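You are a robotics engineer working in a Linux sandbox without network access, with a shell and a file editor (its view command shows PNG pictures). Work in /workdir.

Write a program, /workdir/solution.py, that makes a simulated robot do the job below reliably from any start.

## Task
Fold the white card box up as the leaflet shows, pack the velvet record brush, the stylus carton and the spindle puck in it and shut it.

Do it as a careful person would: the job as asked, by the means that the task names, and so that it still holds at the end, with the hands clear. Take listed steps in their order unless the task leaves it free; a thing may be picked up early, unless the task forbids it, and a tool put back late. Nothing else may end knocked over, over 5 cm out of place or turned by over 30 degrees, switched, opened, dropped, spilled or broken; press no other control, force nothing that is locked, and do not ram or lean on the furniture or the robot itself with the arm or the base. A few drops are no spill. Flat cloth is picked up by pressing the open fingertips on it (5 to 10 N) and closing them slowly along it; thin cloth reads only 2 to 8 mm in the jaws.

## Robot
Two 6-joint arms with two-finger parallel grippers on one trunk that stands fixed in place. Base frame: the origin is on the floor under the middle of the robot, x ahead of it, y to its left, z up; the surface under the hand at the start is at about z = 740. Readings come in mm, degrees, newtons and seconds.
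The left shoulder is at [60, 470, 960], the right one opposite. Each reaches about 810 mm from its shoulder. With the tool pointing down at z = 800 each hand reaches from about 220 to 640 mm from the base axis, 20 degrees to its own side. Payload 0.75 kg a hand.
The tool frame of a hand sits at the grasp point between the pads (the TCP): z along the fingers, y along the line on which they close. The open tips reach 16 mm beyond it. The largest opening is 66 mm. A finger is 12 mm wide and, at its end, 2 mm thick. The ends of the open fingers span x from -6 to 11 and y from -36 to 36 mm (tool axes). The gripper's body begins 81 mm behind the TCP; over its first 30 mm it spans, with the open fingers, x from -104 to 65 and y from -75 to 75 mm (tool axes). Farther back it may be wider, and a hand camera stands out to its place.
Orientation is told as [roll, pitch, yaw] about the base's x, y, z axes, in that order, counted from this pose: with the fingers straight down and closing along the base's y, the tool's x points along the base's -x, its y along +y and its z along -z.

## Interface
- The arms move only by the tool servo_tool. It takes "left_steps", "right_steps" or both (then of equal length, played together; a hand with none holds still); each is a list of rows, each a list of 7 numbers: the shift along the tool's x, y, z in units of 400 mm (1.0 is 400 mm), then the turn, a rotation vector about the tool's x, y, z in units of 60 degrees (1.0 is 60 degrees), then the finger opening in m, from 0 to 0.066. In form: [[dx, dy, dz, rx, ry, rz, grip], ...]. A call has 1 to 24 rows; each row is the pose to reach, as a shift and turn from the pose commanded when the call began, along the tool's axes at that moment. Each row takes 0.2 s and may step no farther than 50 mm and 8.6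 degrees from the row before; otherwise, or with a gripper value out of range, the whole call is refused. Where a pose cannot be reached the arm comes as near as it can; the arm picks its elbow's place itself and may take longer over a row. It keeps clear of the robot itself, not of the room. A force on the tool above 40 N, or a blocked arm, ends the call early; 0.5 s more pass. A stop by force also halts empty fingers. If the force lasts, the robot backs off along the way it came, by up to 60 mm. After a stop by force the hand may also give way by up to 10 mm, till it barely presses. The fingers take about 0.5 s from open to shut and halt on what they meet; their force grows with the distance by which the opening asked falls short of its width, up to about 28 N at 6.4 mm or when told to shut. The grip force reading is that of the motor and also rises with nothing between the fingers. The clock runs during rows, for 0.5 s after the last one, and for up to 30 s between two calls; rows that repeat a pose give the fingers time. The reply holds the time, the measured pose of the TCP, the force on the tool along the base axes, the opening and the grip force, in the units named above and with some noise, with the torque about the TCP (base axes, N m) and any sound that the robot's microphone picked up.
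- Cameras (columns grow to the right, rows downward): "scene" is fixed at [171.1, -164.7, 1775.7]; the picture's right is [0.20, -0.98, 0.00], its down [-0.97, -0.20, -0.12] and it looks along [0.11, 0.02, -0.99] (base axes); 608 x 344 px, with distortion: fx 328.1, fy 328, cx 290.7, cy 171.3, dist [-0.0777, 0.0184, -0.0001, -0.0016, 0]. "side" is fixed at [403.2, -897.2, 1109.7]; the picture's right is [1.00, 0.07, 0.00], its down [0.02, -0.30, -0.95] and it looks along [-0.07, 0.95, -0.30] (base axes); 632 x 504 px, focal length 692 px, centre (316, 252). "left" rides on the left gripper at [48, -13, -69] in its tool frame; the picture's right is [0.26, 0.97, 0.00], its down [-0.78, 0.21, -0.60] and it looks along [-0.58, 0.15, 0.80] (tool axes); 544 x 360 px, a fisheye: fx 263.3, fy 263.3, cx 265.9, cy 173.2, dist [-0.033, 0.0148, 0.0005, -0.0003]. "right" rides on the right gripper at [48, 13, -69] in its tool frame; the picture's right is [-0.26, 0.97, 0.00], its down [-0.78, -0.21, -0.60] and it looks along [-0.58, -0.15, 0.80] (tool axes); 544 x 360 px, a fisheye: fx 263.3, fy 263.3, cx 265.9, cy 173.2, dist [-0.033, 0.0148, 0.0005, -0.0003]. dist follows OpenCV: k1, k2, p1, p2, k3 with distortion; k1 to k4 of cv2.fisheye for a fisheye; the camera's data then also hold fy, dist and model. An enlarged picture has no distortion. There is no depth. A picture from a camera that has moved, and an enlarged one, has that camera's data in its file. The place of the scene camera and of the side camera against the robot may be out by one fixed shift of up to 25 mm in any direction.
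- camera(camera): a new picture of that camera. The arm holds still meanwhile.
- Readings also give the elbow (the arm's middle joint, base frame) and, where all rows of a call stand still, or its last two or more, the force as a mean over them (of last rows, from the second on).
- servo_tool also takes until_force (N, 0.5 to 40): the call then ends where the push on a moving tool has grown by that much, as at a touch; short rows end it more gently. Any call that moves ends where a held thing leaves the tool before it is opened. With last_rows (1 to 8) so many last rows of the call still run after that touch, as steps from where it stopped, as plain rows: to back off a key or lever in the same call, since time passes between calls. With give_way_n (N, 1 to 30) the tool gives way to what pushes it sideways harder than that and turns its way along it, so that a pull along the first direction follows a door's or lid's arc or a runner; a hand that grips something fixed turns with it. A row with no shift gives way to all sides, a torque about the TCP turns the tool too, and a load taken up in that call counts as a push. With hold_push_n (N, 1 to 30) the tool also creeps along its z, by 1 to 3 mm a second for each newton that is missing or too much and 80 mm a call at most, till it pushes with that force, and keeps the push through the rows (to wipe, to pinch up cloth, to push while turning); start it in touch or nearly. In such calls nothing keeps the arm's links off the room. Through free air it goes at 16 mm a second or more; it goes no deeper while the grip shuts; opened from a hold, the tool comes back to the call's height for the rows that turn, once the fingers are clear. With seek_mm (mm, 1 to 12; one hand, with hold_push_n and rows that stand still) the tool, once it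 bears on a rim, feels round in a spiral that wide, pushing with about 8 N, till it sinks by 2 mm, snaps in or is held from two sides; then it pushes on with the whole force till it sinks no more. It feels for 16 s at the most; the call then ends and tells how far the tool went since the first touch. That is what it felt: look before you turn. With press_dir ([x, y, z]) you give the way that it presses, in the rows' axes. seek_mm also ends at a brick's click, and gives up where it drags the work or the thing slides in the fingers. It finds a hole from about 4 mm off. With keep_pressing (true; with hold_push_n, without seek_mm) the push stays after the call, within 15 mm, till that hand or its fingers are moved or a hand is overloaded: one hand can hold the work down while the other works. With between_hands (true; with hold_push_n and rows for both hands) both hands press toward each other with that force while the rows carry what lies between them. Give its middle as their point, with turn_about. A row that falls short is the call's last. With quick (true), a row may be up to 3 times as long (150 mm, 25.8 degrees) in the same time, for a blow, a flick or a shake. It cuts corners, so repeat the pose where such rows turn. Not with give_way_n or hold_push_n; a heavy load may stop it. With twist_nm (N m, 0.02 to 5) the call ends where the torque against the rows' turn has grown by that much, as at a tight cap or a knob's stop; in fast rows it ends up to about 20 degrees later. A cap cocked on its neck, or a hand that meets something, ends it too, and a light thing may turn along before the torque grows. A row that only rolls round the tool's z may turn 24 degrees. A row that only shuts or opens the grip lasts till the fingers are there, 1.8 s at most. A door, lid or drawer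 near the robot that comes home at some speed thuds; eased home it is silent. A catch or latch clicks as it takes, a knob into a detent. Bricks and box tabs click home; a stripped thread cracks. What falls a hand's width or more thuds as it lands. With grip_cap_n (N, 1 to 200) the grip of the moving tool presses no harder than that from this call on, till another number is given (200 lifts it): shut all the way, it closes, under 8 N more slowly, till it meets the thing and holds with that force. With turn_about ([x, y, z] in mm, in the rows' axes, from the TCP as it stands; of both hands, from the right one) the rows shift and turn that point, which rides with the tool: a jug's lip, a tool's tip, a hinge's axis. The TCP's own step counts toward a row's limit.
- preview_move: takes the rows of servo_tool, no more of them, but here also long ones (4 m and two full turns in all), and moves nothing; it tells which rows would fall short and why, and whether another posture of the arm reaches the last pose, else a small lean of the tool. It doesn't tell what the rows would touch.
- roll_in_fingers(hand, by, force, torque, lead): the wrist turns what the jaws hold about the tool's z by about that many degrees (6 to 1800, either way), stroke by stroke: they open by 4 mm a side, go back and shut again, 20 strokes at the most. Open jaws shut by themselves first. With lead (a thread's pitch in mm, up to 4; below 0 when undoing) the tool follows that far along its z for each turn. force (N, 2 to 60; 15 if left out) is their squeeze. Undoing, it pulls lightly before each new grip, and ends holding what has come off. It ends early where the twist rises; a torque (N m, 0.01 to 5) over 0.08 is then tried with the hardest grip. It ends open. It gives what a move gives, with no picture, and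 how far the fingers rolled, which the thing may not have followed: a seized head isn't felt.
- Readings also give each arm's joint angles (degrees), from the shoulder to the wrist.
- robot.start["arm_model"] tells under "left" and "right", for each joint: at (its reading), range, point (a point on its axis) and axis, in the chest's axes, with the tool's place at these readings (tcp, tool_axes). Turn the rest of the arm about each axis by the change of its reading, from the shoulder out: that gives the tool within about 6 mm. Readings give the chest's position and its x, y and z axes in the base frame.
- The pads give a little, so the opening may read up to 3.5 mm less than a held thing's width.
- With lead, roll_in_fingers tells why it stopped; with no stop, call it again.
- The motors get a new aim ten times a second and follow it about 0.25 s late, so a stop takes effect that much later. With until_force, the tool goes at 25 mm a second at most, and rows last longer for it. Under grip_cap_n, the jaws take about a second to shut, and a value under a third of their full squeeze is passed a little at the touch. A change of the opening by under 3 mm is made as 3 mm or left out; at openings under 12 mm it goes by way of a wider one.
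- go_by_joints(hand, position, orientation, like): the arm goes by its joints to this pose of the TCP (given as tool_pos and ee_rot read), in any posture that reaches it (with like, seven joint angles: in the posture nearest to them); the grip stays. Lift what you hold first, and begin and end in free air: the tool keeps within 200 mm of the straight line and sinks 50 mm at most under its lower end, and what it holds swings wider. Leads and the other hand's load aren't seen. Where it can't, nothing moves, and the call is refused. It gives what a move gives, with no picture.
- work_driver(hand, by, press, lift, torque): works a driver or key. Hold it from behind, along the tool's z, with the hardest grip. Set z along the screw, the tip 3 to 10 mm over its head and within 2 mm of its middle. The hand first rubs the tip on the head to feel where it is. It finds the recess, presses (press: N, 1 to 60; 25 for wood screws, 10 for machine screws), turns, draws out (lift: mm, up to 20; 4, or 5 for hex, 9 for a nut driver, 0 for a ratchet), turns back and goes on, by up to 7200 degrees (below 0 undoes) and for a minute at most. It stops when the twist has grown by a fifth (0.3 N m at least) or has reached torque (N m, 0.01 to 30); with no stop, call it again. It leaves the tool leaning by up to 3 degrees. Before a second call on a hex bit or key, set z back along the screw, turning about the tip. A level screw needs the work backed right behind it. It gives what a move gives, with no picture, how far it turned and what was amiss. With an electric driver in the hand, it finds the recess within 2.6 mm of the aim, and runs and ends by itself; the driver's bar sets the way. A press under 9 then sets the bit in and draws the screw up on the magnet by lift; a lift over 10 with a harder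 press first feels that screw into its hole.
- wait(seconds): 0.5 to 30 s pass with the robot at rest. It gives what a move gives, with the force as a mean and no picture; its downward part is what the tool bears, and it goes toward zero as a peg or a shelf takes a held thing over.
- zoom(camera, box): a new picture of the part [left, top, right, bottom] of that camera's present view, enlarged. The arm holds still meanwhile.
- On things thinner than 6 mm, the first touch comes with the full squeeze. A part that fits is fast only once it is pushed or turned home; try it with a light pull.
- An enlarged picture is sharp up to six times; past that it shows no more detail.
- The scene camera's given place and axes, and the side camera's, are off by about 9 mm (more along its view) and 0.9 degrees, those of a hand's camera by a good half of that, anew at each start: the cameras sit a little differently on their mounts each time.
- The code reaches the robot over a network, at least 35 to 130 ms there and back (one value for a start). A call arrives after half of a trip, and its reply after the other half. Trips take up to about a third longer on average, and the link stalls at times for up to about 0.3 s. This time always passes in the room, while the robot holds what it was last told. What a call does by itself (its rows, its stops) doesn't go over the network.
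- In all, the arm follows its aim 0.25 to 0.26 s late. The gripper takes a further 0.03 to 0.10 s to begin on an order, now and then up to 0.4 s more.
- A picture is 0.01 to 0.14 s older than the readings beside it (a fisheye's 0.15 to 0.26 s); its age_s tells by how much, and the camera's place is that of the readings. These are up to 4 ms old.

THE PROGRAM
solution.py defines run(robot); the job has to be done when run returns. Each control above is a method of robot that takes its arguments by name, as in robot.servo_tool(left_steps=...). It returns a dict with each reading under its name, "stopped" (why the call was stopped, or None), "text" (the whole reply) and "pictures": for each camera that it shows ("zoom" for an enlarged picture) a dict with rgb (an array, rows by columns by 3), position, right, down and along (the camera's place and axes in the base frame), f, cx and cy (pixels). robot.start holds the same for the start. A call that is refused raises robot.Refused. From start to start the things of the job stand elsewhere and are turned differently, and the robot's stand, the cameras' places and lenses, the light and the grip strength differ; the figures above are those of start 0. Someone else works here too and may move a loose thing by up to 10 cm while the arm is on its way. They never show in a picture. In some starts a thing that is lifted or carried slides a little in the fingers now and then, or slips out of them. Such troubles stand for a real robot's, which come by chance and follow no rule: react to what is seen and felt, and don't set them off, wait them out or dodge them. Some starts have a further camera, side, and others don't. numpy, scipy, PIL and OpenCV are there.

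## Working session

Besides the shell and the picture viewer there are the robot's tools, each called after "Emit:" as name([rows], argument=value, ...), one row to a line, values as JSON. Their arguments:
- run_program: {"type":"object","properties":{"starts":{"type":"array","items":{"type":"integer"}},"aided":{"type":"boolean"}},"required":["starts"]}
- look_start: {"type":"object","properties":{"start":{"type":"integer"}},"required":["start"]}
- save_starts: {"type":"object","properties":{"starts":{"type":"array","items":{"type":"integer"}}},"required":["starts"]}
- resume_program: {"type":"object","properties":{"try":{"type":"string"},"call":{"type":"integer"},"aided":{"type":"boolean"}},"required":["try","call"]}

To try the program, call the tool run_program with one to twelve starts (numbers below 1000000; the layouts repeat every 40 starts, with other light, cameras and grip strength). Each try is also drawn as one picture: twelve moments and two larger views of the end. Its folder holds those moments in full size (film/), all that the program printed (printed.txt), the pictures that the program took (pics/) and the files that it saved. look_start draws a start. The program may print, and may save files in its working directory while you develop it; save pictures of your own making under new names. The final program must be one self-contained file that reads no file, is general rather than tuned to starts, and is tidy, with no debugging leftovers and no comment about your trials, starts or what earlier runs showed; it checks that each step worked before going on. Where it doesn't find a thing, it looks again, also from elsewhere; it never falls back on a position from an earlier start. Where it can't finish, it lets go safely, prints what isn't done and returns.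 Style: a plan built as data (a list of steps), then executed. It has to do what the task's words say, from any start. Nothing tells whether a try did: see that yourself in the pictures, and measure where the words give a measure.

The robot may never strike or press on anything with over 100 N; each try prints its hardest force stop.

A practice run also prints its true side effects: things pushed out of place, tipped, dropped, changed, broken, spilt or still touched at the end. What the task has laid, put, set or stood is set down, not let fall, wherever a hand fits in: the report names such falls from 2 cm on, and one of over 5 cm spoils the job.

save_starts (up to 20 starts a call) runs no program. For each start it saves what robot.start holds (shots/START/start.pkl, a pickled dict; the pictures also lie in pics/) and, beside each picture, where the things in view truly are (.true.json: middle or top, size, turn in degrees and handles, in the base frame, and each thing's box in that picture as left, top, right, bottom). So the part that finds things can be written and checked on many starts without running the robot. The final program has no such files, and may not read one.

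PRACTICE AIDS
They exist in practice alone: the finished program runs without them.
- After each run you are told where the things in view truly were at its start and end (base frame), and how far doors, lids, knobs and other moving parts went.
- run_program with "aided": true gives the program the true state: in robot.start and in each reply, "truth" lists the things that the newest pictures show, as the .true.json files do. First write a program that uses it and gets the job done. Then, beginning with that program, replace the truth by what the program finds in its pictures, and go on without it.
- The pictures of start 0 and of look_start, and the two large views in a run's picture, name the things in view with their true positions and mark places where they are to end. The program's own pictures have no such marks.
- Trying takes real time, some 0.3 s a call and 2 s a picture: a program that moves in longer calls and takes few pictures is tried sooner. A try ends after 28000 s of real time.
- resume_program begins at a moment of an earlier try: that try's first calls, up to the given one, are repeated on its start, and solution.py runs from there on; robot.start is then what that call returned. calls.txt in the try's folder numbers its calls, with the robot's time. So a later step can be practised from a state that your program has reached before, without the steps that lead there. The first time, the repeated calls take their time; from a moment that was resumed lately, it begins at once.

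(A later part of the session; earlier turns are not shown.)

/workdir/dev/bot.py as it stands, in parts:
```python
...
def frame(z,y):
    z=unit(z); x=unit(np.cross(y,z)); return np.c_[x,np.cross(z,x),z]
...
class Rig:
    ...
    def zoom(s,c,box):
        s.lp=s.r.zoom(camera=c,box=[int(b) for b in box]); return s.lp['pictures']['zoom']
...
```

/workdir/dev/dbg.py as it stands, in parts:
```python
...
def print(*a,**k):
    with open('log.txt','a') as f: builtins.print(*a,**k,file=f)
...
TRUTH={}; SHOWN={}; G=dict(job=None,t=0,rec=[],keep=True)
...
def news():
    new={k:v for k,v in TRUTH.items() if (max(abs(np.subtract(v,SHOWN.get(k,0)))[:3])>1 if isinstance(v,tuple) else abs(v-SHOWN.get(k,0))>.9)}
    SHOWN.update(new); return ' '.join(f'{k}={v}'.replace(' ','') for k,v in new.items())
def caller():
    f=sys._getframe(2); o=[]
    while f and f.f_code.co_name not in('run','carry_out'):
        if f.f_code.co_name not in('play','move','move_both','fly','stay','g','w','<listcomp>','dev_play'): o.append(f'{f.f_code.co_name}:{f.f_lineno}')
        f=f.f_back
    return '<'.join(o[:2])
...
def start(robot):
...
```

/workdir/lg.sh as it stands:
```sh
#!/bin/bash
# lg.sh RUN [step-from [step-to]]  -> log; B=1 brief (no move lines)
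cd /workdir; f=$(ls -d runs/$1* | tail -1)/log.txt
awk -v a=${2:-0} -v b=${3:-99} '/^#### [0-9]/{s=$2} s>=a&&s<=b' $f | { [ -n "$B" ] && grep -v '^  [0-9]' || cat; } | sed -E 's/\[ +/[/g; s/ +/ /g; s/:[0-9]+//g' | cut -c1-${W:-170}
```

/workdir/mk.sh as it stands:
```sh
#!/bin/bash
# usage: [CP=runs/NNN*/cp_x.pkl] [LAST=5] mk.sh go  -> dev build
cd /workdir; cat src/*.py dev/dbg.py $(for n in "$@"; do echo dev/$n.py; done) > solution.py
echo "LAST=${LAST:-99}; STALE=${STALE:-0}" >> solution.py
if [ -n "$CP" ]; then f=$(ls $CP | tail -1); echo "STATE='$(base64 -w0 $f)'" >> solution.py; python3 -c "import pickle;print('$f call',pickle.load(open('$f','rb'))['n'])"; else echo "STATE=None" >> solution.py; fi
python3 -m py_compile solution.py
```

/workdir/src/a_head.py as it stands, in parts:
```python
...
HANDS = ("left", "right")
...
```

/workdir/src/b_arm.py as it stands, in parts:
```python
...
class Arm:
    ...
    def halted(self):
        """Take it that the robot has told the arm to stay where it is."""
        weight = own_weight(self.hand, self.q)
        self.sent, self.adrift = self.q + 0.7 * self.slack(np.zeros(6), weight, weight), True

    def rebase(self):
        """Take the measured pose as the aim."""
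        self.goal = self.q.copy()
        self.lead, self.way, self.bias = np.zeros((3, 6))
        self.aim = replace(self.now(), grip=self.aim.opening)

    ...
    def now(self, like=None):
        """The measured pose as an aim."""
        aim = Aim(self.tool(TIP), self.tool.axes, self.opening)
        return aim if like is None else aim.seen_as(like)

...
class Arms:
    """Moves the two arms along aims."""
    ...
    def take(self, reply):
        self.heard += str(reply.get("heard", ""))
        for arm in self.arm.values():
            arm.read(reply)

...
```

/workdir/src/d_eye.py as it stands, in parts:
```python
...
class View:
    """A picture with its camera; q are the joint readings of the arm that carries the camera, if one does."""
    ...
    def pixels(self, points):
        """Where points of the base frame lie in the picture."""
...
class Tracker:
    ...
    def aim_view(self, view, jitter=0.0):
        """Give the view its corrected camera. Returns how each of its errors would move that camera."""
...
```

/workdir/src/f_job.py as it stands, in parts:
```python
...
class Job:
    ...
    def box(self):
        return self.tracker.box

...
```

Emit:
run_program(starts=[3,0,2,4,5,7], aided=true)

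```text
start 3: the program ran to its end; ended at 1675 s after 645 calls; force stops 5, the hardest at 44 N; side effects: none; picture: runs/063_start3/film.png
truly, at the start (base frame, mm): white card box middle [373.0, 128.0, 741.0], turned -5.0 degrees; velvet record brush middle [611.0, -111.0, 750.0], turned 70.0 degrees; white card box inside top [373.0, 130.0, 743.0], turned -5.0 degrees; stylus carton middle [514.0, -223.0, 749.0], turned 130.0 degrees; spindle puck middle [343.0, -191.0, 748.0], turned -122.0 degrees; white card box left side middle [260.0, 138.0, 741.0], turned to -0.0 degrees (shut 90.0, open 0.0); white card box front wall middle [363.0, 20.0, 741.0], turned to -0.0 degrees (shut 90.0, open 0.0); white card box left front ear middle [251.0, 31.0, 741.0], turned to -0.0 degrees (shut 90.0, open 0.0); white card box wall top middle [361.0, -9.0, 741.0], turned to -0.0 degrees (shut 90.0, open 0.0); white card box inner wall middle [358.0, -39.0, 741.0], turned to -0.0 degrees (shut 90.0, open 0.0); white card box back wall middle [382.0, 236.0, 741.0], turned to -0.0 degrees (shut 90.0, open 0.0); white card box right side middle [486.0, 118.0, 741.0], turned to -0.0 degrees (shut 90.0, open 0.0); white card box left back ear middle [269.0, 245.0, 741.0], turned to 0.0 degrees (shut 90.0, open 0.0); white card box right front ear middle [476.0, 11.0, 741.0], turned to -0.0 degrees (shut 90.0, open 0.0); white card box right back ear middle [495.0, 226.0, 741.0], turned to 0.0 degrees (shut 90.0, open 0.0); white card box lid middle [391.0, 339.0, 741.0], turned to 0.0 degrees (shut 90.0, open 0.0)
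truly, at the end (base frame, mm): white card box middle [398.0, 13.0, 741.0], turned -21.0 degrees; velvet record brush middle [591.0, -321.0, 750.0], turned 45.0 degrees; white card box inside top [398.0, 14.0, 743.0], turned -21.0 degrees; stylus carton middle [483.0, -337.0, 749.0], turned -180.0 degrees; spindle puck middle [306.0, -268.0, 748.0], turned -122.0 degrees; white card box lid flap middle [456.0, 169.0, 926.0], turned to 54.6 degrees (shut 90.0, open 0.0); white card box left lid wing middle [368.0, 169.0, 846.0], turned to 88.2 degrees (shut 90.0, open 0.0); white card box right front ear middle [424.0, -81.0, 768.0], turned to 89.6 degrees (shut 90.0, open 0.0); white card box wall top middle [370.0, -61.0, 794.0], turned to 91.4 degrees (shut 90.0, open 0.0); white card box lid middle [452.0, 157.0, 836.0], turned to 46.2 degrees (shut 90.0, open 0.0); white card box front wall middle [369.0, -64.0, 768.0], turned to 89.5 degrees (shut 90.0, open 0.0); white card box inner wall middle [372.0, -57.0, 768.0], turned to 87.9 degrees (shut 90.0, open 0.0); white card box left front ear middle [316.0, -41.0, 768.0], turned to 89.6 degrees (shut 90.0, open 0.0); white card box right lid wing middle [523.0, 111.0, 846.0], turned to 89.8 degrees (shut 90.0, open 0.0); white card box right side middle [479.0, -18.0, 768.0], turned to 89.4 degrees (shut 90.0, open 0.0); white card box left back ear middle [370.0, 102.0, 768.0], turned to 98.6 degrees (shut 90.0, open 0.0)
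truly, parts that move: white card box left side turns from 90 (shut) to 0 (open) degrees: -0 at the start, -0 to 146.9 on the way, 89.4 at the end; white card box front wall turns from 90 (shut) to 0 (open) degrees: -0 at the start, -0.3 to 90.5 on the way, 89.5 at the end; white card box left front ear turns from 90 (shut) to 0 (open) degrees: -0 at the start, -27.9 to 156.7 on the way, 89.6 at the end; white card box wall top turns from 90 (shut) to 0 (open) degrees: -0 at the start, -0.1 to 91.5 on the way, 91.4 at the end; white card box inner wall turns from 90 (shut) to 0 (open) degrees: -0 at the start, -0 to 111.5 on the way, 87.9 at the end; white card box back wall turns from 90 (shut) to 0 (open) degrees: -0 at the start, -1.3 to 57.3 on the way, 26.8 at the end; white card box right side turns from 90 (shut) to 0 (open) degrees: -0 at the start, -0 to 148.5 on the way, 89.4 at the end; white card box left back ear turns from 90 (shut) to 0 (open) degrees: 0 at the start, -27.9 to 167.3 on the way, 98.6 at the end

start 0: the program ran to its end; ended at 623 s after 242 calls; force stops 1, the hardest at 40 N; side effects: care box is still touched; picture: runs/063_start0/film.png
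truly, at the start (base frame, mm): white card box middle [299.0, -28.0, 741.0], turned 4.0 degrees; velvet record brush middle [555.0, -328.0, 750.0], turned -96.0 degrees; white card box inside top [299.0, -26.0, 743.0], turned 4.0 degrees; stylus carton middle [414.0, -326.0, 749.0], turned -95.0 degrees; spindle puck middle [236.0, -306.0, 748.0], turned -141.0 degrees; white card box right side middle [412.0, -21.0, 741.0], turned to -0.0 degrees (shut 90.0, open 0.0); white card box back wall middle [292.0, 80.0, 741.0], turned to -0.0 degrees (shut 90.0, open 0.0); white card box right back ear middle [405.0, 86.0, 741.0], turned to 0.0 degrees (shut 90.0, open 0.0); white card box right front ear middle [419.0, -128.0, 741.0], turned to -0.0 degrees (shut 90.0, open 0.0); white card box front wall middle [306.0, -136.0, 741.0], turned to -0.0 degrees (shut 90.0, open 0.0); white card box left side middle [186.0, -35.0, 741.0], turned to -0.0 degrees (shut 90.0, open 0.0); white card box wall top middle [308.0, -166.0, 741.0], turned to -0.0 degrees (shut 90.0, open 0.0); white card box left back ear middle [180.0, 72.0, 741.0], turned to 0.0 degrees (shut 90.0, open 0.0); white card box lid middle [286.0, 183.0, 741.0], turned to 0.0 degrees (shut 90.0, open 0.0); white card box right lid wing middle [388.0, 193.0, 741.0], turned to 0.0 degrees (shut 90.0, open 0.0); white card box inner wall middle [310.0, -195.0, 741.0], turned to -0.0 degrees (shut 90.0, open 0.0)
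truly, at the end (base frame, mm): white card box middle [473.0, 337.0, 1061.0], turned -1.0 degrees; velvet record brush middle [555.0, -328.0, 750.0], turned -96.0 degrees; white card box inside top [472.0, 339.0, 1061.0], turned -1.0 degrees; stylus carton middle [418.0, -360.0, 749.0], turned -179.0 degrees; spindle puck middle [271.0, -362.0, 748.0], turned 173.0 degrees; white card box left back ear middle [417.0, 446.0, 967.0], turned to 0.7 degrees (shut 90.0, open 0.0); white card box left side middle [417.0, 339.0, 965.0], turned to 28.2 degrees (shut 90.0, open 0.0); white card box back wall middle [474.0, 446.0, 1061.0], turned to -2.0 degrees (shut 90.0, open 0.0); white card box left front ear middle [417.0, 231.0, 964.0], turned to 0.2 degrees (shut 90.0, open 0.0); white card box left lid wing middle [438.0, 553.0, 967.0], turned to 0.4 degrees (shut 90.0, open 0.0); white card box right side middle [483.0, 336.0, 1150.0], turned to 91.9 degrees (shut 90.0, open 0.0); white card box lid middle [479.0, 549.0, 1060.0], turned to -1.8 degrees (shut 90.0, open 0.0); white card box front wall middle [473.0, 229.0, 1059.0], turned to -0.0 degrees (shut 90.0, open 0.0); white card box right back ear middle [490.0, 438.0, 1167.0], turned to -36.2 degrees (shut 90.0, open 0.0); white card box wall top middle [473.0, 199.0, 1059.0], turned to -0.0 degrees (shut 90.0, open 0.0); white card box inner wall middle [473.0, 170.0, 1059.0], turned to 0.1 degrees (shut 90.0, open 0.0)
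truly, parts that move: white card box right side turns from 90 (shut) to 0 (open) degrees: -0 at the start, -0 to 157.6 on the way, 91.9 at the end; white card box back wall turns from 90 (shut) to 0 (open) degrees: -0 at the start, -11.8 to 0.1 on the way, -2 at the end; white card box right back ear turns from 90 (shut) to 0 (open) degrees: 0 at the start, -69.1 to 0 on the way, -36.2 at the end; white card box right front ear turns from 90 (shut) to 0 (open) degrees: -0 at the start, -69.2 to -0 on the way, -36.1 at the end; white card box front wall turns from 90 (shut) to 0 (open) degrees: -0 at the start, -0.1 to 0.3 on the way, -0 at the end; white card box left side turns from 90 (shut) to 0 (open) degrees: -0 at the start, -0 to 63.9 on the way, 28.2 at the end; white card box wall top turns from 90 (shut) to 0 (open) degrees: -0 at the start, -0.2 to -0 on the way, -0 at the end; white card box left back ear turns from 90 (shut) to 0 (open) degrees: 0 at the start, 0 to 1.2 on the way, 0.7 at the end

start 2: the program ran to its end; ended at 4329 s after 1600 calls; force stops 2, the hardest at 40 N; side effects: none; picture: runs/063_start2/film.png
truly, at the start (base frame, mm): white card box middle [474.0, 157.0, 741.0], turned -9.0 degrees; velvet record brush middle [285.0, -23.0, 750.0], turned -102.0 degrees; white card box inside top [475.0, 159.0, 743.0], turned -9.0 degrees; stylus carton middle [426.0, -140.0, 749.0], turned 38.0 degrees; spindle puck middle [349.0, -321.0, 748.0], turned -148.0 degrees; white card box inner wall middle [447.0, -8.0, 741.0], turned to -0.0 degrees (shut 90.0, open 0.0); white card box wall top middle [452.0, 21.0, 741.0], turned to -0.0 degrees (shut 90.0, open 0.0); white card box left front ear middle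 [345.0, 70.0, 741.0], turned to -0.0 degrees (shut 90.0, open 0.0); white card box left side middle [363.0, 176.0, 741.0], turned to -0.0 degrees (shut 90.0, open 0.0); white card box front wall middle [456.0, 50.0, 741.0], turned to -0.0 degrees (shut 90.0, open 0.0); white card box left back ear middle [381.0, 282.0, 741.0], turned to 0.0 degrees (shut 90.0, open 0.0); white card box right front ear middle [568.0, 32.0, 741.0], turned to -0.0 degrees (shut 90.0, open 0.0); white card box back wall middle [492.0, 264.0, 741.0], turned to -0.0 degrees (shut 90.0, open 0.0); white card box left lid wing middle [409.0, 386.0, 741.0], turned to 0.0 degrees (shut 90.0, open 0.0); white card box right side middle [586.0, 138.0, 741.0], turned to -0.0 degrees (shut 90.0, open 0.0); white card box lid middle [509.0, 366.0, 741.0], turned to 0.0 degrees (shut 90.0, open 0.0)
truly, at the end (base frame, mm): white card box middle [403.0, -10.0, 742.0], turned -3.0 degrees; velvet record brush middle [266.0, -259.0, 750.0], turned 179.0 degrees; white card box inside top [403.0, -8.0, 743.0], turned -3.0 degrees; stylus carton middle [506.0, -278.0, 749.0], turned 89.0 degrees; spindle puck middle [349.0, -321.0, 748.0], turned -148.0 degrees; white card box left lid wing middle [330.0, 209.0, 762.0], turned to 86.2 degrees (shut 90.0, open 0.0); white card box lid middle [413.0, 201.0, 741.0], turned to 0.0 degrees (shut 90.0, open 0.0); white card box lid flap middle [418.0, 299.0, 742.0], turned to 0.7 degrees (shut 90.0, open 0.0); white card box left back ear middle [349.0, 70.0, 768.0], turned to 91.4 degrees (shut 90.0, open 0.0); white card box back wall middle [408.0, 98.0, 742.0], turned to -0.0 degrees (shut 90.0, open 0.0); white card box right lid wing middle [499.0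, 200.0, 762.0], turned to 80.6 degrees (shut 90.0, open 0.0); white card box right back ear middle [464.0, 64.0, 768.0], turned to 92.0 degrees (shut 90.0, open 0.0); white card box wall top middle [399.0, -88.0, 795.0], turned to 80.0 degrees (shut 90.0, open 0.0); white card box front wall middle [399.0, -92.0, 768.0], turned to 89.6 degrees (shut 90.0, open 0.0); white card box inner wall middle [399.0, -84.0, 770.0], turned to 99.1 degrees (shut 90.0, open 0.0); white card box right front ear middle [456.0, -91.0, 768.0], turned to 89.6 degrees (shut 90.0, open 0.0)
truly, parts that move: white card box inner wall turns from 90 (shut) to 0 (open) degrees: -0 at the start, -0 to 109.5 on the way, 99.1 at the end; white card box wall top turns from 90 (shut) to 0 (open) degrees: -0 at the start, -0.1 to 97.3 on the way, 80 at the end; white card box left front ear turns from 90 (shut) to 0 (open) degrees: -0 at the start, -44.8 to 158.5 on the way, 89.6 at the end; white card box left side turns from 90 (shut) to 0 (open) degrees: -0 at the start, -0 to 150.8 on the way, 89.6 at the end; white card box front wall turns from 90 (shut) to 0 (open) degrees: -0 at the start, -0.1 to 90.5 on the way, 89.6 at the end; white card box left back ear turns from 90 (shut) to 0 (open) degrees: 0 at the start, -44.8 to 167.3 on the way, 91.4 at the end; white card box right front ear turns from 90 (shut) to 0 (open) degrees: -0 at the start, -67.1 to 160.1 on the way, 89.6 at the end; white card box back wall turns from 90 (shut) to 0 (open) degrees: -0 at the start, -0.2 to 0.1 on the way, -0 at the end

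start 4: the program ran to its end; ended at 1360 s after 591 calls; force stops 0; side effects: none; picture: runs/063_start4/film.png
truly, at the start (base frame, mm): white card box middle [373.0, 34.0, 741.0], turned -31.0 degrees; velvet record brush middle [300.0, -325.0, 750.0], turned -33.0 degrees; white card box inside top [373.0, 36.0, 743.0], turned -31.0 degrees; stylus carton middle [567.0, -198.0, 749.0], turned -81.0 degrees; spindle puck middle [348.0, -243.0, 748.0], turned -25.0 degrees; white card box left side middle [275.0, 93.0, 741.0], turned to -0.0 degrees (shut 90.0, open 0.0); white card box front wall middle [317.0, -58.0, 741.0], turned to -0.0 degrees (shut 90.0, open 0.0); white card box back wall middle [428.0, 127.0, 741.0], turned to -0.0 degrees (shut 90.0, open 0.0); white card box right side middle [470.0, -24.0, 741.0], turned to -0.0 degrees (shut 90.0, open 0.0); white card box left front ear middle [220.0, 0.0, 741.0], turned to -0.0 degrees (shut 90.0, open 0.0); white card box left back ear middle [331.0, 185.0, 741.0], turned to 0.0 degrees (shut 90.0, open 0.0); white card box wall top middle [302.0, -84.0, 741.0], turned to -0.0 degrees (shut 90.0, open 0.0); white card box inner wall middle [287.0, -109.0, 741.0], turned to -0.0 degrees (shut 90.0, open 0.0); white card box right front ear middle [414.0, -116.0, 741.0], turned to -0.0 degrees (shut 90.0, open 0.0); white card box right back ear middle [525.0, 69.0, 741.0], turned to 0.0 degrees (shut 90.0, open 0.0); white card box lid middle [481.0, 216.0, 741.0], turned to 0.0 degrees (shut 90.0, open 0.0)
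truly, at the end (base frame, mm): white card box middle [410.0, -7.0, 741.0], turned 0.0 degrees; velvet record brush middle [397.0, 3.0, 753.0], turned 0.0 degrees; white card box inside top [410.0, -5.0, 743.0], turned 0.0 degrees; stylus carton middle [381.0, -37.0, 762.0], turned -90.0 degrees; spindle puck middle [440.0, -41.0, 751.0], turned 65.0 degrees; white card box wall top middle [410.0, -86.0, 795.0], turned to 83.6 degrees (shut 90.0, open 0.0); white card box left front ear middle [353.0, -86.0, 768.0], turned to 89.6 degrees (shut 90.0, open 0.0); white card box front wall middle [410.0, -89.0, 768.0], turned to 89.5 degrees (shut 90.0, open 0.0); white card box inner wall middle [410.0, -82.0, 769.0], turned to 95.6 degrees (shut 90.0, open 0.0); white card box lid flap middle [410.0, -77.0, 773.0], turned to 87.4 degrees (shut 90.0, open 0.0); white card box left back ear middle [353.0, 71.0, 768.0], turned to 89.5 degrees (shut 90.0, open 0.0); white card box back wall middle [410.0, 76.0, 768.0], turned to 87.6 degrees (shut 90.0, open 0.0); white card box right front ear middle [467.0, -86.0, 768.0], turned to 89.6 degrees (shut 90.0, open 0.0)
truly, parts that move: white card box left side turns from 90 (shut) to 0 (open) degrees: -0 at the start, -0 to 148.6 on the way, 89.3 at the end; white card box front wall turns from 90 (shut) to 0 (open) degrees: -0 at the start, -0.2 to 90.5 on the way, 89.5 at the end; white card box back wall turns from 90 (shut) to 0 (open) degrees: -0 at the start, -0.6 to 90.6 on the way, 87.6 at the end; white card box right side turns from 90 (shut) to 0 (open) degrees: -0 at the start, -0 to 153 on the way, 90.1 at the end; white card box left front ear turns from 90 (shut) to 0 (open) degrees: -0 at the start,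 -35.5 to 159.4 on the way, 89.6 at the end; white card box left back ear turns from 90 (shut) to 0 (open) degrees: 0 at the start, -35.5 to 168.3 on the way, 89.5 at the end; white card box wall top turns from 90 (shut) to 0 (open) degrees: -0 at the start, -0.1 to 97.4 on the way, 83.6 at the end; white card box inner wall turns from 90 (shut) to 0 (open) degrees: -0 at the start, -0 to 110.2 on the way, 95.6 at the end

start 5: the program ran to its end; ended at 317 s after 111 calls; force stops 0; side effects: none; picture: runs/063_start5/film.png
truly, at the start (base frame, mm): white card box middle [405.0, 69.0, 741.0], turned -21.0 degrees; velvet record brush middle [603.0, -36.0, 750.0], turned 124.0 degrees; white card box inside top [405.0, 70.0, 743.0], turned -21.0 degrees; stylus carton middle [493.0, -256.0, 749.0], turned -10.0 degrees; spindle puck middle [437.0, -193.0, 748.0], turned -76.0 degrees; white card box left side middle [299.0, 110.0, 741.0], turned to -0.0 degrees (shut 90.0, open 0.0); white card box left front ear middle [260.0, 10.0, 741.0], turned to -0.0 degrees (shut 90.0, open 0.0); white card box right front ear middle [470.0, -73.0, 741.0], turned to -0.0 degrees (shut 90.0, open 0.0); white card box inner wall middle [343.0, -87.0, 741.0], turned to -0.0 degrees (shut 90.0, open 0.0); white card box wall top middle [354.0, -60.0, 741.0], turned to -0.0 degrees (shut 90.0, open 0.0); white card box front wall middle [365.0, -32.0, 741.0], turned to -0.0 degrees (shut 90.0, open 0.0); white card box left back ear middle [339.0, 210.0, 741.0], turned to 0.0 degrees (shut 90.0, open 0.0); white card box back wall middle [444.0, 169.0, 741.0], turned to -0.0 degrees (shut 90.0, open 0.0); white card box right side middle [510.0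, 27.0, 741.0], turned to -0.0 degrees (shut 90.0, open 0.0); white card box left lid wing middle [388.0, 306.0, 741.0], turned to 0.0 degrees (shut 90.0, open 0.0); white card box right back ear middle [549.0, 127.0, 741.0], turned to 0.0 degrees (shut 90.0, open 0.0)
truly, at the end (base frame, mm): white card box middle [405.0, 69.0, 741.0], turned -21.0 degrees; velvet record brush middle [603.0, -36.0, 750.0], turned 124.0 degrees; white card box inside top [405.0, 70.0, 743.0], turned -21.0 degrees; stylus carton middle [493.0, -256.0, 749.0], turned -10.0 degrees; spindle puck middle [431.0, -350.0, 748.0], turned -77.0 degrees; white card box left lid wing middle [388.0, 306.0, 741.0], turned to 0.0 degrees (shut 90.0, open 0.0); white card box lid flap middle [518.0, 357.0, 741.0], turned to 0.0 degrees (shut 90.0, open 0.0); white card box left back ear middle [339.0, 210.0, 741.0], turned to 0.0 degrees (shut 90.0, open 0.0); white card box lid middle [482.0, 265.0, 741.0], turned to 0.0 degrees (shut 90.0, open 0.0); white card box back wall middle [444.0, 169.0, 741.0], turned to -0.0 degrees (shut 90.0, open 0.0); white card box right lid wing middle [579.0, 231.0, 741.0], turned to 0.0 degrees (shut 90.0, open 0.0); white card box left side middle [299.0, 110.0, 741.0], turned to -0.0 degrees (shut 90.0, open 0.0); patching spool middle [396.0, -790.0, 767.0], turned -90.0 degrees; white card box inner wall middle [343.0, -87.0, 741.0], turned to -0.0 degrees (shut 90.0, open 0.0)
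truly, parts that move: white card box left side turns from 90 (shut) to 0 (open) degrees: -0 at the start, -0 to -0 on the way, -0 at the end; white card box left front ear turns from 90 (shut) to 0 (open) degrees: -0 at the start, -0 to -0 on the way, -0 at the end; white card box right front ear turns from 90 (shut) to 0 (open) degrees: -0 at the start, -0 to -0 on the way, -0 at the end; white card box inner wall turns from 90 (shut) to 0 (open) degrees: -0 at the start, -0 to -0 on the way, -0 at the end; white card box wall top turns from 90 (shut) to 0 (open) degrees: -0 at the start, -0 to -0 on the way, -0 at the end; white card box front wall turns from 90 (shut) to 0 (open) degrees: -0 at the start, -0 to -0 on the way, -0 at the end; white card box left back ear turns from 90 (shut) to 0 (open) degrees: 0 at the start, 0 to 0 on the way, 0 at the end; white card box back wall turns from 90 (shut) to 0 (open) degrees: -0 at the start, -0 to -0 on the way, -0 at the end

start 7: the program ran to its end; ended at 1482 s after 654 calls; force stops 0; side effects: none; picture: runs/063_start7/film.png
truly, at the start (base frame, mm): white card box middle [316.0, 110.0, 741.0], turned 12.0 degrees; velvet record brush middle [561.0, -133.0, 750.0], turned -33.0 degrees; white card box inside top [315.0, 112.0, 743.0], turned 12.0 degrees; stylus carton middle [337.0, -185.0, 749.0], turned -73.0 degrees; spindle puck middle [408.0, -345.0, 748.0], turned -13.0 degrees; white card box right side middle [427.0, 133.0, 741.0], turned to -0.0 degrees (shut 90.0, open 0.0); white card box front wall middle [338.0, 4.0, 741.0], turned to -0.0 degrees (shut 90.0, open 0.0); white card box back wall middle [294.0, 216.0, 741.0], turned to -0.0 degrees (shut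 90.0, open 0.0); white card box left side middle [205.0, 87.0, 741.0], turned to 0.0 degrees (shut 90.0, open 0.0); white card box wall top middle [344.0, -25.0, 741.0], turned to -0.0 degrees (shut 90.0, open 0.0); white card box right front ear middle [448.0, 28.0, 741.0], turned to -0.0 degrees (shut 90.0, open 0.0); white card box inner wall middle [350.0, -54.0, 741.0], turned to -0.0 degrees (shut 90.0, open 0.0); white card box right back ear middle [405.0, 238.0, 741.0], turned to 0.0 degrees (shut 90.0, open 0.0); white card box left front ear middle [227.0, -18.0, 741.0], turned to -0.0 degrees (shut 90.0, open 0.0); white card box left back ear middle [183.0, 193.0, 741.0], turned to 0.0 degrees (shut 90.0, open 0.0); white card box lid middle [273.0, 317.0, 741.0], turned to 0.0 degrees (shut 90.0, open 0.0)
truly, at the end (base frame, mm): white card box middle [405.0, -15.0, 741.0], turned 1.0 degrees; velvet record brush middle [399.0, 8.0, 753.0], turned -180.0 degrees; white card box inside top [405.0, -14.0, 743.0], turned 1.0 degrees; stylus carton middle [290.0, -264.0, 749.0], turned -90.0 degrees; spindle puck middle [408.0, -345.0, 748.0], turned -13.0 degrees; white card box lid flap middle [402.0, 183.0, 911.0], turned to 56.5 degrees (shut 90.0, open 0.0); white card box left front ear middle [349.0, -95.0, 768.0], turned to 89.6 degrees (shut 90.0, open 0.0); white card box wall top middle [406.0, -94.0, 795.0], turned to 82.8 degrees (shut 90.0, open 0.0); white card box front wall middle [406.0, -97.0, 768.0], turned to 89.5 degrees (shut 90.0, open 0.0); white card box inner wall middle [406.0, -90.0, 769.0], turned to 96.4 degrees (shut 90.0, open 0.0); white card box lid middle [402.0, 155.0, 825.0], turned to 40.9 degrees (shut 90.0,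 open 0.0); white card box right lid wing middle [485.0, 140.0, 838.0], turned to 89.1 degrees (shut 90.0, open 0.0); white card box left lid wing middle [320.0, 137.0, 838.0], turned to 88.7 degrees (shut 90.0, open 0.0); white card box right front ear middle [463.0, -93.0, 768.0], turned to 89.6 degrees (shut 90.0, open 0.0); white card box left side middle [318.0, -17.0, 768.0], turned to 89.8 degrees (shut 90.0, open 0.0); white card box back wall middle [403.0, 91.0, 750.0], turned to 19.2 degrees (shut 90.0, open 0.0)
truly, parts that move: white card box right side turns from 90 (shut) to 0 (open) degrees: -0 at the start, -0 to 156.7 on the way, 90.1 at the end; white card box front wall turns from 90 (shut) to 0 (open) degrees: -0 at the start, -0.1 to 90.5 on the way, 89.5 at the end; white card box back wall turns from 90 (shut) to 0 (open) degrees: -0 at the start, -1.5 to 54 on the way, 19.2 at the end; white card box left side turns from 90 (shut) to 0 (open) degrees: 0 at the start, 0 to 149.4 on the way, 89.8 at the end; white card box wall top turns from 90 (shut) to 0 (open) degrees: -0 at the start, -0.1 to 97.2 on the way, 82.8 at the end; white card box right front ear turns from 90 (shut) to 0 (open) degrees: -0 at the start, -67.1 to 160.4 on the way, 89.6 at the end; white card box inner wall turns from 90 (shut) to 0 (open) degrees: -0 at the start, -0 to 110.4 on the way, 96.4 at the end; white card box right back ear turns from 90 (shut) to 0 (open) degrees: 0 at the start, -67 to 168.3 on the way, 96.8 at the end
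```

```bash
cd /workdir && for s in 3 0 4 5 7; do python3 dev/sm.py 063_start$s | cut -c1-1700; done; python3 dev/sm.py 063_start2 | cut -c1-1800
```

```text
===== runs/063_start3
3@48 g:carton,0,0,0 g:puck,0,0,0 g:brush,0,0,-32 | 4@87 12>12 slip !!stopped stopped in row 2 (left hand): the force on the tool passed its limit at 40 N (t {stopped in row 2 (left hand): the force on the tool passed its limit at 40 N (the readings are from after the } 29>29 slip 91>48 137>69 143>88 | 5@156 slide 37>13 65>29 slip 75>44 136>76 146>87 | 6@228 g:carton,0,0,0 slide 94>47 159>88 | 7@282 94>46 157>87 | 8@306 94>46 168>93 | 9@329 [LBEest-1] [LBEest-1] 92>45 167>93 | 10@352 24/10>6/0 31/10>10/0 | 11@374 click 90>90 | 12@400 17>17 79>37 158>90 | 13@432 !!stopped stopped in row 2 (left hand): the force on the tool passed its limit at 44 N (t {stopped in row 2 (left hand): the force on the tool passed its limit at 44 N (the readings are from after the } 45>18 80>38 156>88 | 14@471 42>17 80>38 112>55 | 15@503 -1/36>-1/12 [BWest3] [LIDest7] TILT4 TILT6 57/89>26/44 [BWest21] [BWest20] <539 weak 245/327> 21>21 !!stopped stopped in row 17 (left hand): the force on the tool passed its limit at 40 N ( {stopped in row 17 (left hand): the force on the tool passed its limit at 40 N (the readings are from after the} 43/73>24/47 !!stopped stopped in row 19 (left hand): the force on the tool passed its limit at 40 N ( {stopped in row 19 (left hand): the force on the tool passed its limit at 40 N (the readings are from after the} 44/72>24/47 slide 22/44>22/44 [LIDest48] <592 FAIL 235/353> [LIDest48] {the box is not seen where it should be} TILT4 !!stopped stopped in row 18 (left hand): the force on the tool passed its limit at 40 N ( TILT7 {stopped in row 18 (left hand): the force on the tool passed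 its limit at 40 N (the readings are from after the} 46/70>24/47 slide 23/45>23/45
===== runs/063_start0
1@6 <22 weak 82/113> | 3@45 g:carton,0,0,0 g:puck,180,0,-16 | 4@71 slide 13>13 62>28 83>39 139>77 155>93 | 5@146 slide 36>12 !!stopped stopped in row 2 (left hand): the force on the tool passed its limit at 40 N (t {stopped in row 2 (left hand): the force on the tool passed its limit at 40 N (the readings are from after the } TILT12 TILT66 <189 FAIL 21/592> 64>28 [LSest13] TILT66 <193 FAIL 63/319> [LSest13] TILT66 <198 FAIL 23/589> [LSest13] {the box is not seen where it should be} <200 FAIL 23/591> [LSest13] TILT66 TILT66 <204 FAIL 63/319> [LSest13] TILT66 <209 FAIL 23/562> [LSest13] {the box is not seen where it should be} <211 FAIL 17/563> [LSest13] TILT66 <215 FAIL 63/320> [LSest13] TILT66 <220 FAIL 21/589> [LSest13] {the box is not seen where it should be} <222 FAIL 22/585> [LSest13] TILT66 <226 FAIL 62/320> [LSest13] TILT66 <231 FAIL 9/535> [LSest13] {the box is not seen where it should be} <233 FAIL 12/517> [LSest13] TILT66 <237 FAIL 62/319> [LSest13] TILT66 TILT66 <242 FAIL 21/566> [LSest13] {the box is not seen where it should be} {#### FAILED 5}
===== runs/063_start4
3@47 g:puck,0,0,0 | 4@60 slide 8>8 61>27 86>40 139>77 150>91 | 5@132 36>14 65>30 91>46 136>68 slide 138>73 146>88 | 6@213 slide 97>48 162>89 | 7@251 95>46 159>88 | 8@274 96>48 168>93 | 9@297 94>46 168>94 | 10@320 26/9>7/0 | 11@333 click 90>90 | 12@363 42>16 81>39 158>90 | 13@396 43>17 81>38 157>89 | 14@427 43>16 81>38 113>55 | 15@459 41>14 [BWest6] [LIDest7] 91/48>46/24 [BWest41] | 16@487 g:brush,0,0,0 | 17@503 g:carton,0,0,0 | 18@522 g:puck,0,0,0 | 19@542 <549 weak 232/314> 91/58>91/58 67>67 87/89>87/89 92>92 [LIDest87] DONE BW=88 LID=92 FL=87 RW=89 LW=89 RS=90 LS=89 (410, -7, 741, 0, 0)
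===== runs/063_start5
3@52 g:puck,0,0,0 {no grip takes the velvet record brush to where it should go} {no grip takes the velvet record brush to where it should go} {no grip takes the velvet record brush to where it should go} {no grip takes the velvet record brush to where it should go} {no grip takes the velvet record brush to where it should go} {no grip takes the velvet record brush to where it should go} {#### FAILED 3}
===== runs/063_start7
3@43 g:carton,0,0,0 g:brush,0,0,-24 | 4@70 slide 33>13 64>28 90>42 137>77 slip 157>92 | 5@144 slide 36>12 63>29 91>44 slip 145>81 148>89 | 6@216 slide 95>47 160>89 | 7@254 97>48 161>89 | 8@277 94>46 168>93 | 9@300 96>47 169>93 | 10@324 25/10>6/0 | 11@337 slip click 90>90 | 12@365 39>16 80>38 157>89 | 13@399 44>18 80>38 156>89 | 14@432 42>17 81>38 117>57 | 15@464 -2>-2 36>12 TILT4 slip <494 weak 255/348> 54/90>24/41 [BWest33] [LIDest23] | 16@494 g:brush,0,0,0 <508 weak 103/147> | 17@514 g:carton,0,0,0 <527 FAIL 104/159> {the box has been moved} g:carton,0,0,0 <551 FAIL 105/161> {the box has been moved} g:carton,0,0,0 <575 FAIL 107/161> {the box has been moved} g:carton,0,0,0 <599 FAIL 108/161> {the box has been moved} g:carton,0,0,0 <623 FAIL 109/161> {the box has been moved} g:carton,0,0,0 <647 FAIL 105/161> {the box has been moved} {#### FAILED 17}
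===== runs/063_start2
1@7 {the left hand does not reach [544. 166. 903.]} | 3@58 g:carton,0,0,0 g:brush,0,0,0 | 4@84 slide 33>11 62>27 90>42 137>77 slip slip 156>92 | 5@155 36>13 63>28 91>44 135>76 150>90 | 6@210 slide 94>47 160>89 | 7@247 96>48 158>88 | 8@270 94>46 169>94 | 9@293 96>48 167>93 | 10@316 26/9>7/0 | 11@329 click 90>90 | 12@355 40>16 78>37 152>86 !!stopped stopped in row 2 (left hand): the force on the tool passed its limit at 40 N (t {A stroke on the right wing broke off: stopped in row 2 (left hand): the force on the tool passed its limit at } !!stopped stopped in row 3 (left hand): the force on the tool passed its limit at 40 N (t {A stroke on the right wing broke off: stopped in row 3 (left hand): the force on the tool passed its limit at } 84>84 86>86 slide 68>68 172>100 | 13@886 slide 44>18 78>37 152>86 slide slide {#### FAILED 13}
```

```bash
cd /workdir && for s in 3 7 4; do W=200 ./lg.sh 063_start$s 15 15 | grep -v 'travel<watch' | head -17 | sed -E 's/ o[0-9.]+\/[0-9.]+//'; done
```

```text
#### 15 fold the back wall and the lid up call 503 t=1157.4
 505 travel<hover r [-0.1 -81.5 119.7] e [-0.1 -0.8 -0.3] F [2 1 4] 
* 507 look<approach r+l ok 367/400 at [414.1 -7.1 -0. ] d[0.1 -5.1 -1. ]
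 508 travel<press r [0.1 -75.8 60.2] e [0.1 0.2 -2.1] F [-4 -4 4] 
 509 press<hold_down r [0.3 -74.8 55.6] e [0.3 1.2 -0.7] F [7 4 10] 
* 510 look<do l ok 237/267 at [413.9 -7.2 -0. ] d[-0.1 -5.2 -1. ]
 512 travel<lift_end l [-0.5 336.6 3.6] e [-0.5 1.7 -0.4] F [-7 -1 6] 
 513 lift_end<do l [0.8 292.6 3.3] e [0.8 0.7 -0.7] F [-7 2 5] FL=62.5
 514 lift_end<do l [0.7 229.5 130.3] e [0.7 2.3 -0.4] F [-2 3 -7] box=(413,-4,742,1,0) LID=36.5 FL=55.0
 515 lift_end<do l [0.8 306. 55.8] e [0.8 -0.1 3.1] F [2 -2 -1] LID=12.3
* 518 look<do l ok 218/241 at [413. -10.7 0.1] d[-0. -6.7 -0.9] BW=3(-5~1.8) LID=7(+5~2.3)
 520 travel<do l [1.1 308.6 5.1] e [1.1 1.6 -1. ] F [-7 0 4] 
 522 do l [0.5 132.9 107. ] e [0.5 0.8 -0.4] F [4 1 5] IW=99.6 BW=20.3 LID=68.6
 524 do l [2.8 23.5 109. ] e [2.8 0.6 0.2] F [-7 8 3] box=(414,-5,747,1,4) BW=56.8 RBE=167.7 LID=89.3 LW=100.5 RW=101.1
 525 do l [0.3 146.3 112.9] e [0.3 -1.1 -0.2] F [10 -6 -6] BW=25.9 LID=49.0 LW=88.3 RW=89.8
 526 do l [-0.5 258.2 122.1] e [-0.5 0.8 -1.1] F [11 -2 -6] 
 527 let_go<unhook r [1. -127.4 76.8] e [-0.2 -1.2 1.2] F [8 5 -8] box=(416,-55,774,0,6) LBE=98.9 RBE=97.7
#### 15 fold the back wall and the lid up call 464 t=1035.3
 466 travel<hover r [-0.9 -80.2 119.5] e [-0.9 0.5 -0.5] F [0 -2 3] 
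* 468 look<approach r+l ok 374/412 at [410.5 -7.2 -0.3] d[7.5 -2.2 -0.3]
 469 travel<press r [-2. -74.7 62.7] e [-2. 1.3 0.4] F [-3 -2 4] 
 470 press<hold_down r [-1.5 -74.7 54.6] e [-1.5 1.3 -1.7] F [2 2 12] BW=-1.5
* 471 look<do l ok 234/268 at [410.3 -6.3 -0.2] d[7.3 -2.3 -0.2]
 473 travel<lift_end l [-0.2 335. 3.4] e [-0.2 0.1 -0.6] F [-6 1 6] WT=81.0 IW=98.2
 474 lift_end<do l [1.4 294.3 3.3] e [1.4 2.4 -0.7] F [-3 3 4] FL=61.1
 475 lift_end<do l [-0.1 229.2 130.4] e [-0.1 1.9 -0.3] F [-1 2 -5] LID=36.3 FL=56.8
 476 lift_end<do l [0.4 306.4 53.8] e [0.4 0.2 1.1] F [2 -1 -2] LID=12.4
* 479 look<do l ok 216/239 at [410.4 -8.9 -0.2] d[7.4 -2.9 -0.2] BW=-1(-0~1.6) LID=13(-0~2.1)
 481 travel<do l [-1. 308. 5.7] e [-1. 1.8 -1.4] F [-5 0 5] 
 483 do l [1.3 133.3 107.3] e [1.3 1.1 -0.1] F [1 1 4] box=(404,-6,744,0,2) BW=23.4 WT=81.9 IW=97.3 LID=63.3
 485 do l [1.8 24.8 109.1] e [1.8 1.8 0.3] F [-6 7 3] box=(407,-10,747,0,4) BW=54.0 RBE=166.3 LID=90.4 RW=102.8 LW=101.9
 486 do l [0.4 147.1 112.2] e [0.4 -0.3 -1. ] F [9 -5 -5] BW=24.2 LID=49.0 RW=89.1 LW=88.8
 487 do l [0.8 256.8 121.5] e [0.8 -0.6 -1.7] F [8 -3 -5] 
!! stopped stopped in row 5 (right hand): the held thing left the tool; the commanded pose is now the measured one
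#### 15 fold the back wall and the lid up call 459 t=1047.3
 461 travel<hover r [0.4 -80.8 119.4] e [0.4 -0.1 -0.6] F [2 0 3] 
* 463 look<approach r+l ok 357/395 at [410. -4.1 -0.1] d[0. -0.1 -0.1]
 464 travel<press r [0.4 -76.1 63.8] e [0.4 -0.1 1.5] F [2 0 4] 
 465 press<hold_down r [-0.4 -76.3 56.9] e [-0.4 -0.3 0.6] F [-1 -3 14] 
* 466 look<do l ok 242/268 at [409.8 -4.4 -0.1] d[-0.2 -0.4 -0.1]
 468 travel<lift_end l [-2.1 334.2 3.7] e [-2.1 -0.7 -0.3] F [-6 -1 5] 
 469 lift_end<do l [-0.6 292.3 2.4] e [-0.6 0.3 -1.6] F [-6 2 5] FL=63.6
 470 lift_end<do l [0.6 229.7 130.5] e [0.6 2.4 -0.2] F [-1 1 -6] FW=90.5 WT=80.9 IW=98.3 LID=40.8 FL=55.7
 471 lift_end<do l [-1.2 306.3 53.7] e [-1.2 0.2 1. ] F [0 -1 0] LID=14.4
* 474 look<do l ok 202/236 at [410.2 -5.3 -0. ] d[0.2 -1.3 -0. ] IW=100(-2~0.2) BW=6(-6~2.0) LID=7(+7~2.6)
 476 travel<do l [0.7 306.5 17.6] e [0.7 1.1 1.9] F [-5 0 6] WT=82.1 IW=97.0
 478 do l [0.5 133.7 106.7] e [0.5 1.6 -0.7] F [2 1 4] BW=37.3 WT=83.5 IW=95.7 LID=47.5
 480 do l [1.4 23.4 109.5] e [1.4 0.4 0.7] F [-3 4 4] BW=90.6
 481 do l [-1.1 146.1 113.3] e [-1.1 -1.4 0.1] F [9 -5 -5] BW=46.4 LID=25.3
 482 do l [-2.7 257.1 123.1] e [-2.7 -0.3 -0.1] F [8 -3 -4] LID=24.0
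 483 let_go<unhook r [-0.8 -128.8 75.5] e [-0.1 1.4 -1.3] F [8 5 -7] FW=89.5
```

```bash
cd /workdir && cat > dev/split.py <<'EOF'
# split long plays of named callers into short calls, to see the truth on the way
_p2=Arms.play
def split_play(s,paths,rest=1,*a,**k):
    f=sys._getframe(1); names=[]
    while f: names.append(f.f_code.co_name); f=f.f_back
    n=max(map(len,paths.values()))
    if len(paths)>1 or n<=SPLIT or 'travel' in names or 'let_go' in names: return _p2(s,paths,rest,*a,**k)
    (h,p),=paths.items()
    for i in range(0,n,SPLIT): _p2(s,{h:p[i:i+SPLIT]},rest if i+SPLIT>=n else 0,*a,**k)
Arms.play=split_play
SPLIT=3
EOF
sed -i "s/'dev_play')/'dev_play','split_play')/" dev/dbg.py
CP='runs/063_start7/cp_14.pkl' LAST=15 ./mk.sh go split
```

```text
runs/063_start7/cp_14.pkl call 464
```

Emit:
resume_program(try="063_start7", call=464, aided=true)

```text
start 7: the program ran to its end; ended at 1606 s after 111 calls; force stops 0; side effects: none; picture: runs/064_start7/film.png
truly, at the start (base frame, mm): white card box middle [316.0, 110.0, 741.0], turned 12.0 degrees; velvet record brush middle [561.0, -133.0, 750.0], turned -33.0 degrees; white card box inside top [315.0, 112.0, 743.0], turned 12.0 degrees; stylus carton middle [337.0, -185.0, 749.0], turned -73.0 degrees; spindle puck middle [408.0, -345.0, 748.0], turned -13.0 degrees; white card box right side middle [427.0, 133.0, 741.0], turned to -0.0 degrees (shut 90.0, open 0.0); white card box front wall middle [338.0, 4.0, 741.0], turned to -0.0 degrees (shut 90.0, open 0.0); white card box back wall middle [294.0, 216.0, 741.0], turned to -0.0 degrees (shut 90.0, open 0.0); white card box left side middle [205.0, 87.0, 741.0], turned to 0.0 degrees (shut 90.0, open 0.0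); white card box wall top middle [344.0, -25.0, 741.0], turned to -0.0 degrees (shut 90.0, open 0.0); white card box right front ear middle [448.0, 28.0, 741.0], turned to -0.0 degrees (shut 90.0, open 0.0); white card box inner wall middle [350.0, -54.0, 741.0], turned to -0.0 degrees (shut 90.0, open 0.0); white card box right back ear middle [405.0, 238.0, 741.0], turned to 0.0 degrees (shut 90.0, open 0.0); white card box left front ear middle [227.0, -18.0, 741.0], turned to -0.0 degrees (shut 90.0, open 0.0); white card box left back ear middle [183.0, 193.0, 741.0], turned to 0.0 degrees (shut 90.0, open 0.0); white card box lid middle [273.0, 317.0, 741.0], turned to 0.0 degrees (shut 90.0, open 0.0)
truly, at the end (base frame, mm): white card box middle [405.0, 2.0, 741.0], turned -1.0 degrees; velvet record brush middle [563.0, -222.0, 750.0], turned 45.0 degrees; white card box inside top [405.0, 3.0, 743.0], turned -1.0 degrees; stylus carton middle [295.0, -265.0, 749.0], turned -90.0 degrees; spindle puck middle [408.0, -345.0, 748.0], turned -13.0 degrees; white card box lid flap middle [409.0, 194.0, 910.0], turned to 56.6 degrees (shut 90.0, open 0.0); white card box wall top middle [404.0, -77.0, 795.0], turned to 82.5 degrees (shut 90.0, open 0.0); white card box lid middle [409.0, 170.0, 823.0], turned to 47.6 degrees (shut 90.0, open 0.0); white card box front wall middle [404.0, -80.0, 768.0], turned to 89.5 degrees (shut 90.0, open 0.0); white card box inner wall middle [404.0, -73.0, 769.0], turned to 96.7 degrees (shut 90.0, open 0.0); white card box left lid wing middle [326.0, 155.0, 836.0], turned to 88.8 degrees (shut 90.0, open 0.0); white card box right front ear middle [461.0, -78.0, 768.0], turned to 89.6 degrees (shut 90.0, open 0.0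); white card box left front ear middle [346.0, -75.0, 768.0], turned to 89.6 degrees (shut 90.0, open 0.0); white card box right lid wing middle [491.0, 152.0, 836.0], turned to 89.1 degrees (shut 90.0, open 0.0); white card box right side middle [492.0, 0.0, 768.0], turned to 90.0 degrees (shut 90.0, open 0.0); white card box left side middle [319.0, 3.0, 768.0], turned to 89.8 degrees (shut 90.0, open 0.0)
truly, parts that move: white card box right side turns from 90 (shut) to 0 (open) degrees: -0 at the start, -0 to 156.7 on the way, 90 at the end; white card box front wall turns from 90 (shut) to 0 (open) degrees: -0 at the start, -0.1 to 90.5 on the way, 89.5 at the end; white card box back wall turns from 90 (shut) to 0 (open) degrees: -0 at the start, -1.2 to 43.9 on the way, 14.9 at the end; white card box left side turns from 90 (shut) to 0 (open) degrees: 0 at the start, 0 to 149.4 on the way, 89.8 at the end; white card box wall top turns from 90 (shut) to 0 (open) degrees: -0 at the start, -0.1 to 97.2 on the way, 82.5 at the end; white card box right front ear turns from 90 (shut) to 0 (open) degrees: -0 at the start, -67.1 to 160.4 on the way, 89.6 at the end; white card box inner wall turns from 90 (shut) to 0 (open) degrees: -0 at the start, -0 to 110.4 on the way, 96.7 at the end; white card box right back ear turns from 90 (shut) to 0 (open) degrees: 0 at the start, -67 to 168.3 on the way, 96.9 at the end
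```

```bash
cd /workdir; W=200 ./lg.sh 064_start7 15 15 | sed -E 's/ o[0-9.]+\/[0-9.]+//; s/ F \[[^]]*\]//' | awk '/travel<do l/{c++} c==1' | head -36
```

```text
 495 travel<do l [-0.4 308. 8.9] e [-0.4 2.1 -0.2] 
 496 do l [-0.3 277.2 8.8] e [-0.3 1.4 -0.3] 
 497 do l [1.4 269.6 32.9] e [1.4 1.7 -1.5] LID=18.0
 498 do l [0.5 261.1 57.5] e [0.5 1.2 -2.1] LID=21.4
 499 do l [-0.8 248.6 78.2] e [-0.8 1.4 -2.8] LID=28.7
 500 do l [-0.5 233.3 100.1] e [-0.5 1.1 -2.1] LID=33.4 WT=80.9 IW=98.3
 501 do l [-0.3 214.6 120.4] e [-0.3 2.1 -2.6] box=(403,-7,744,0,1) LID=39.1
 502 do l [-0.1 193.6 137.2] e [-0.1 2.9 -2.4] LID=45.2 FW=90.5
 503 do l [-0. 169.8 152.1] e [-0. 2.1 -1.9] LID=50.7
 504 do l [0.6 145.5 162.9] e [0.6 2.8 -1.5] LID=56.0
 505 do l [0.8 135.8 152.3] e [0.8 0.6 0.1] LID=60.3
 506 do l [1.4 136.4 127.2] e [1.4 1.5 -0.1] LID=61.7 BW=23.4 FW=89.6
 507 do l [0.8 133.3 106.9] e [0.8 1.2 -0.6] LID=62.8
 508 do l [-0.1 117.4 112.9] e [-0.1 2. -2.4] LID=72.9
 509 do l [0.3 99.1 119.2] e [0.3 2.3 -0.9] LID=83.3
 510 do l [11. 89. 124.7] e [11. 11.3 3.5] box=(407,-9,749,-1,5) LID=84.8 BW=24.8 FW=90.5 RBE=95.6
 511 do l [21. 77.1 133.5] e [21. 19. 12.9] box=(413,-13,753,-3,8) BW=26.4 WT=82.3 IW=96.8 RBE=102.7 RFE=90.9 LFE=90.8
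 512 do l [1.8 38.6 113.2] e [1.8 1.6 -0.3] box=(406,-11,748,0,5) LID=94.9 RW=103.3 LW=102.4 BW=42.9 FW=89.5 RBE=163.2 RFE=89.6 LFE=89.6
 513 do l [0.8 23. 108.2] e [0.8 0.1 -0.6] LID=101.3 BW=43.9 RBE=166.5
 514 do l [0.9 46.6 119.6] e [0.9 -1.3 1.1] BW=30.4 RBE=159.6
 515 do l [1.3 72.1 127.1] e [1.3 -0.8 1.9] LID=91.5 RW=102.3 BW=25.7 RBE=137.6
 516 do l [1.2 98.2 126.5] e [1.2 -0. 0.4] LID=78.1 RW=89.3 LW=88.9 RBE=97.6
 517 do l [1.3 122.8 121.9] e [1.3 -0.2 0.8] LID=65.1 BW=23.2
 518 do l [0.4 147. 113.4] e [0.4 -0.4 0.2] LID=55.3 BW=19.2
 519 do l [0.1 213.7 118. ] e [0.1 0.3 -1.1] 
 520 do l [0.9 257.7 120.9] e [0.9 0.2 -2.2] 
!! stopped stopped in row 4 (right hand): the held thing left the tool; the commanded pose is now the measured one
 522 let_go<unhook r [-0.2 -127.7 76.4] e [0.3 -0.1 1.2] box=(405,2,741,-1,0) LID=47.6
 524 travel<watch l [-2.7 310.3 245.5] e [-0.6 0.3 0.5] 
 525 travel<watch r [1.2 -270.4 148.1] e [-0.1 -0.4 -1.9] BW=14.9
* 527 look<do l+r ok 274/310 at [412. -0.9 -1.3] d[7. -2.9 -0.3] RBE=94(+2~2.1) WT=80(+3~0.2) IW=100(-3~0.2) BW=19(-4~1.5) LID=42(+5~2.0)
 528 travel<watch l [-8.9 310.3 246.2] e [0.1 0.4 1.2] 
 530 travel<watch r [4.2 -269.3 148.8] e [0.1 0.7 -1.2] 
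* 532 look<look_again l+r FAIL 290/429 at [412. -0.9 -1.3] d[7. -2.9 -0.3] RBE=94(+2~2.1) WT=80(+3~0.2) IW=100(-3~0.2) BW=19(-4~1.5) LID=42(+5~2.0)
 533 travel<go_home l [-90.6 429.2 249.8] e [1.1 0.3 -0.2] 
 534 travel<go_home r [-71.8 -430.5 250. ] e [0.5 0.4 -0. ] LBE=96.7
```

```bash
cd /workdir && cat > dev/x1.py <<'EOF'
def run(robot):
    job=start(robot); job.arms.take(robot.start); r=job.robot
    for m in job.arms.arm.values(): m.aim=m.now(); m.halted(); m.rebase()
    print(robot.start['text'][:1500])
    for cam in ('scene','side','left','right'):
        try:
            o=r.camera(camera=cam); print(cam,news()); 
            v=View(cam,o['pictures'][cam],job.arms[cam].q if cam in HANDS else None)
            if cam!='side': job.tracker.aim_view(v)
            if cam in('scene','side'):
                p=v.pixels(job.box.frame(0,90,30)); w=50 if cam=='scene' else 90
                r.zoom(camera=cam,box=[int(p[0]-w),int(p[1]-w*.7),int(p[0]+w),int(p[1]+w*.7)])
        except Exception as e: print(cam,repr(e)[:200])
    print(TRUTH)
EOF
CP='runs/063_start7/cp_14.pkl' ./mk.sh x1
```

```text
runs/063_start7/cp_14.pkl call 464
```

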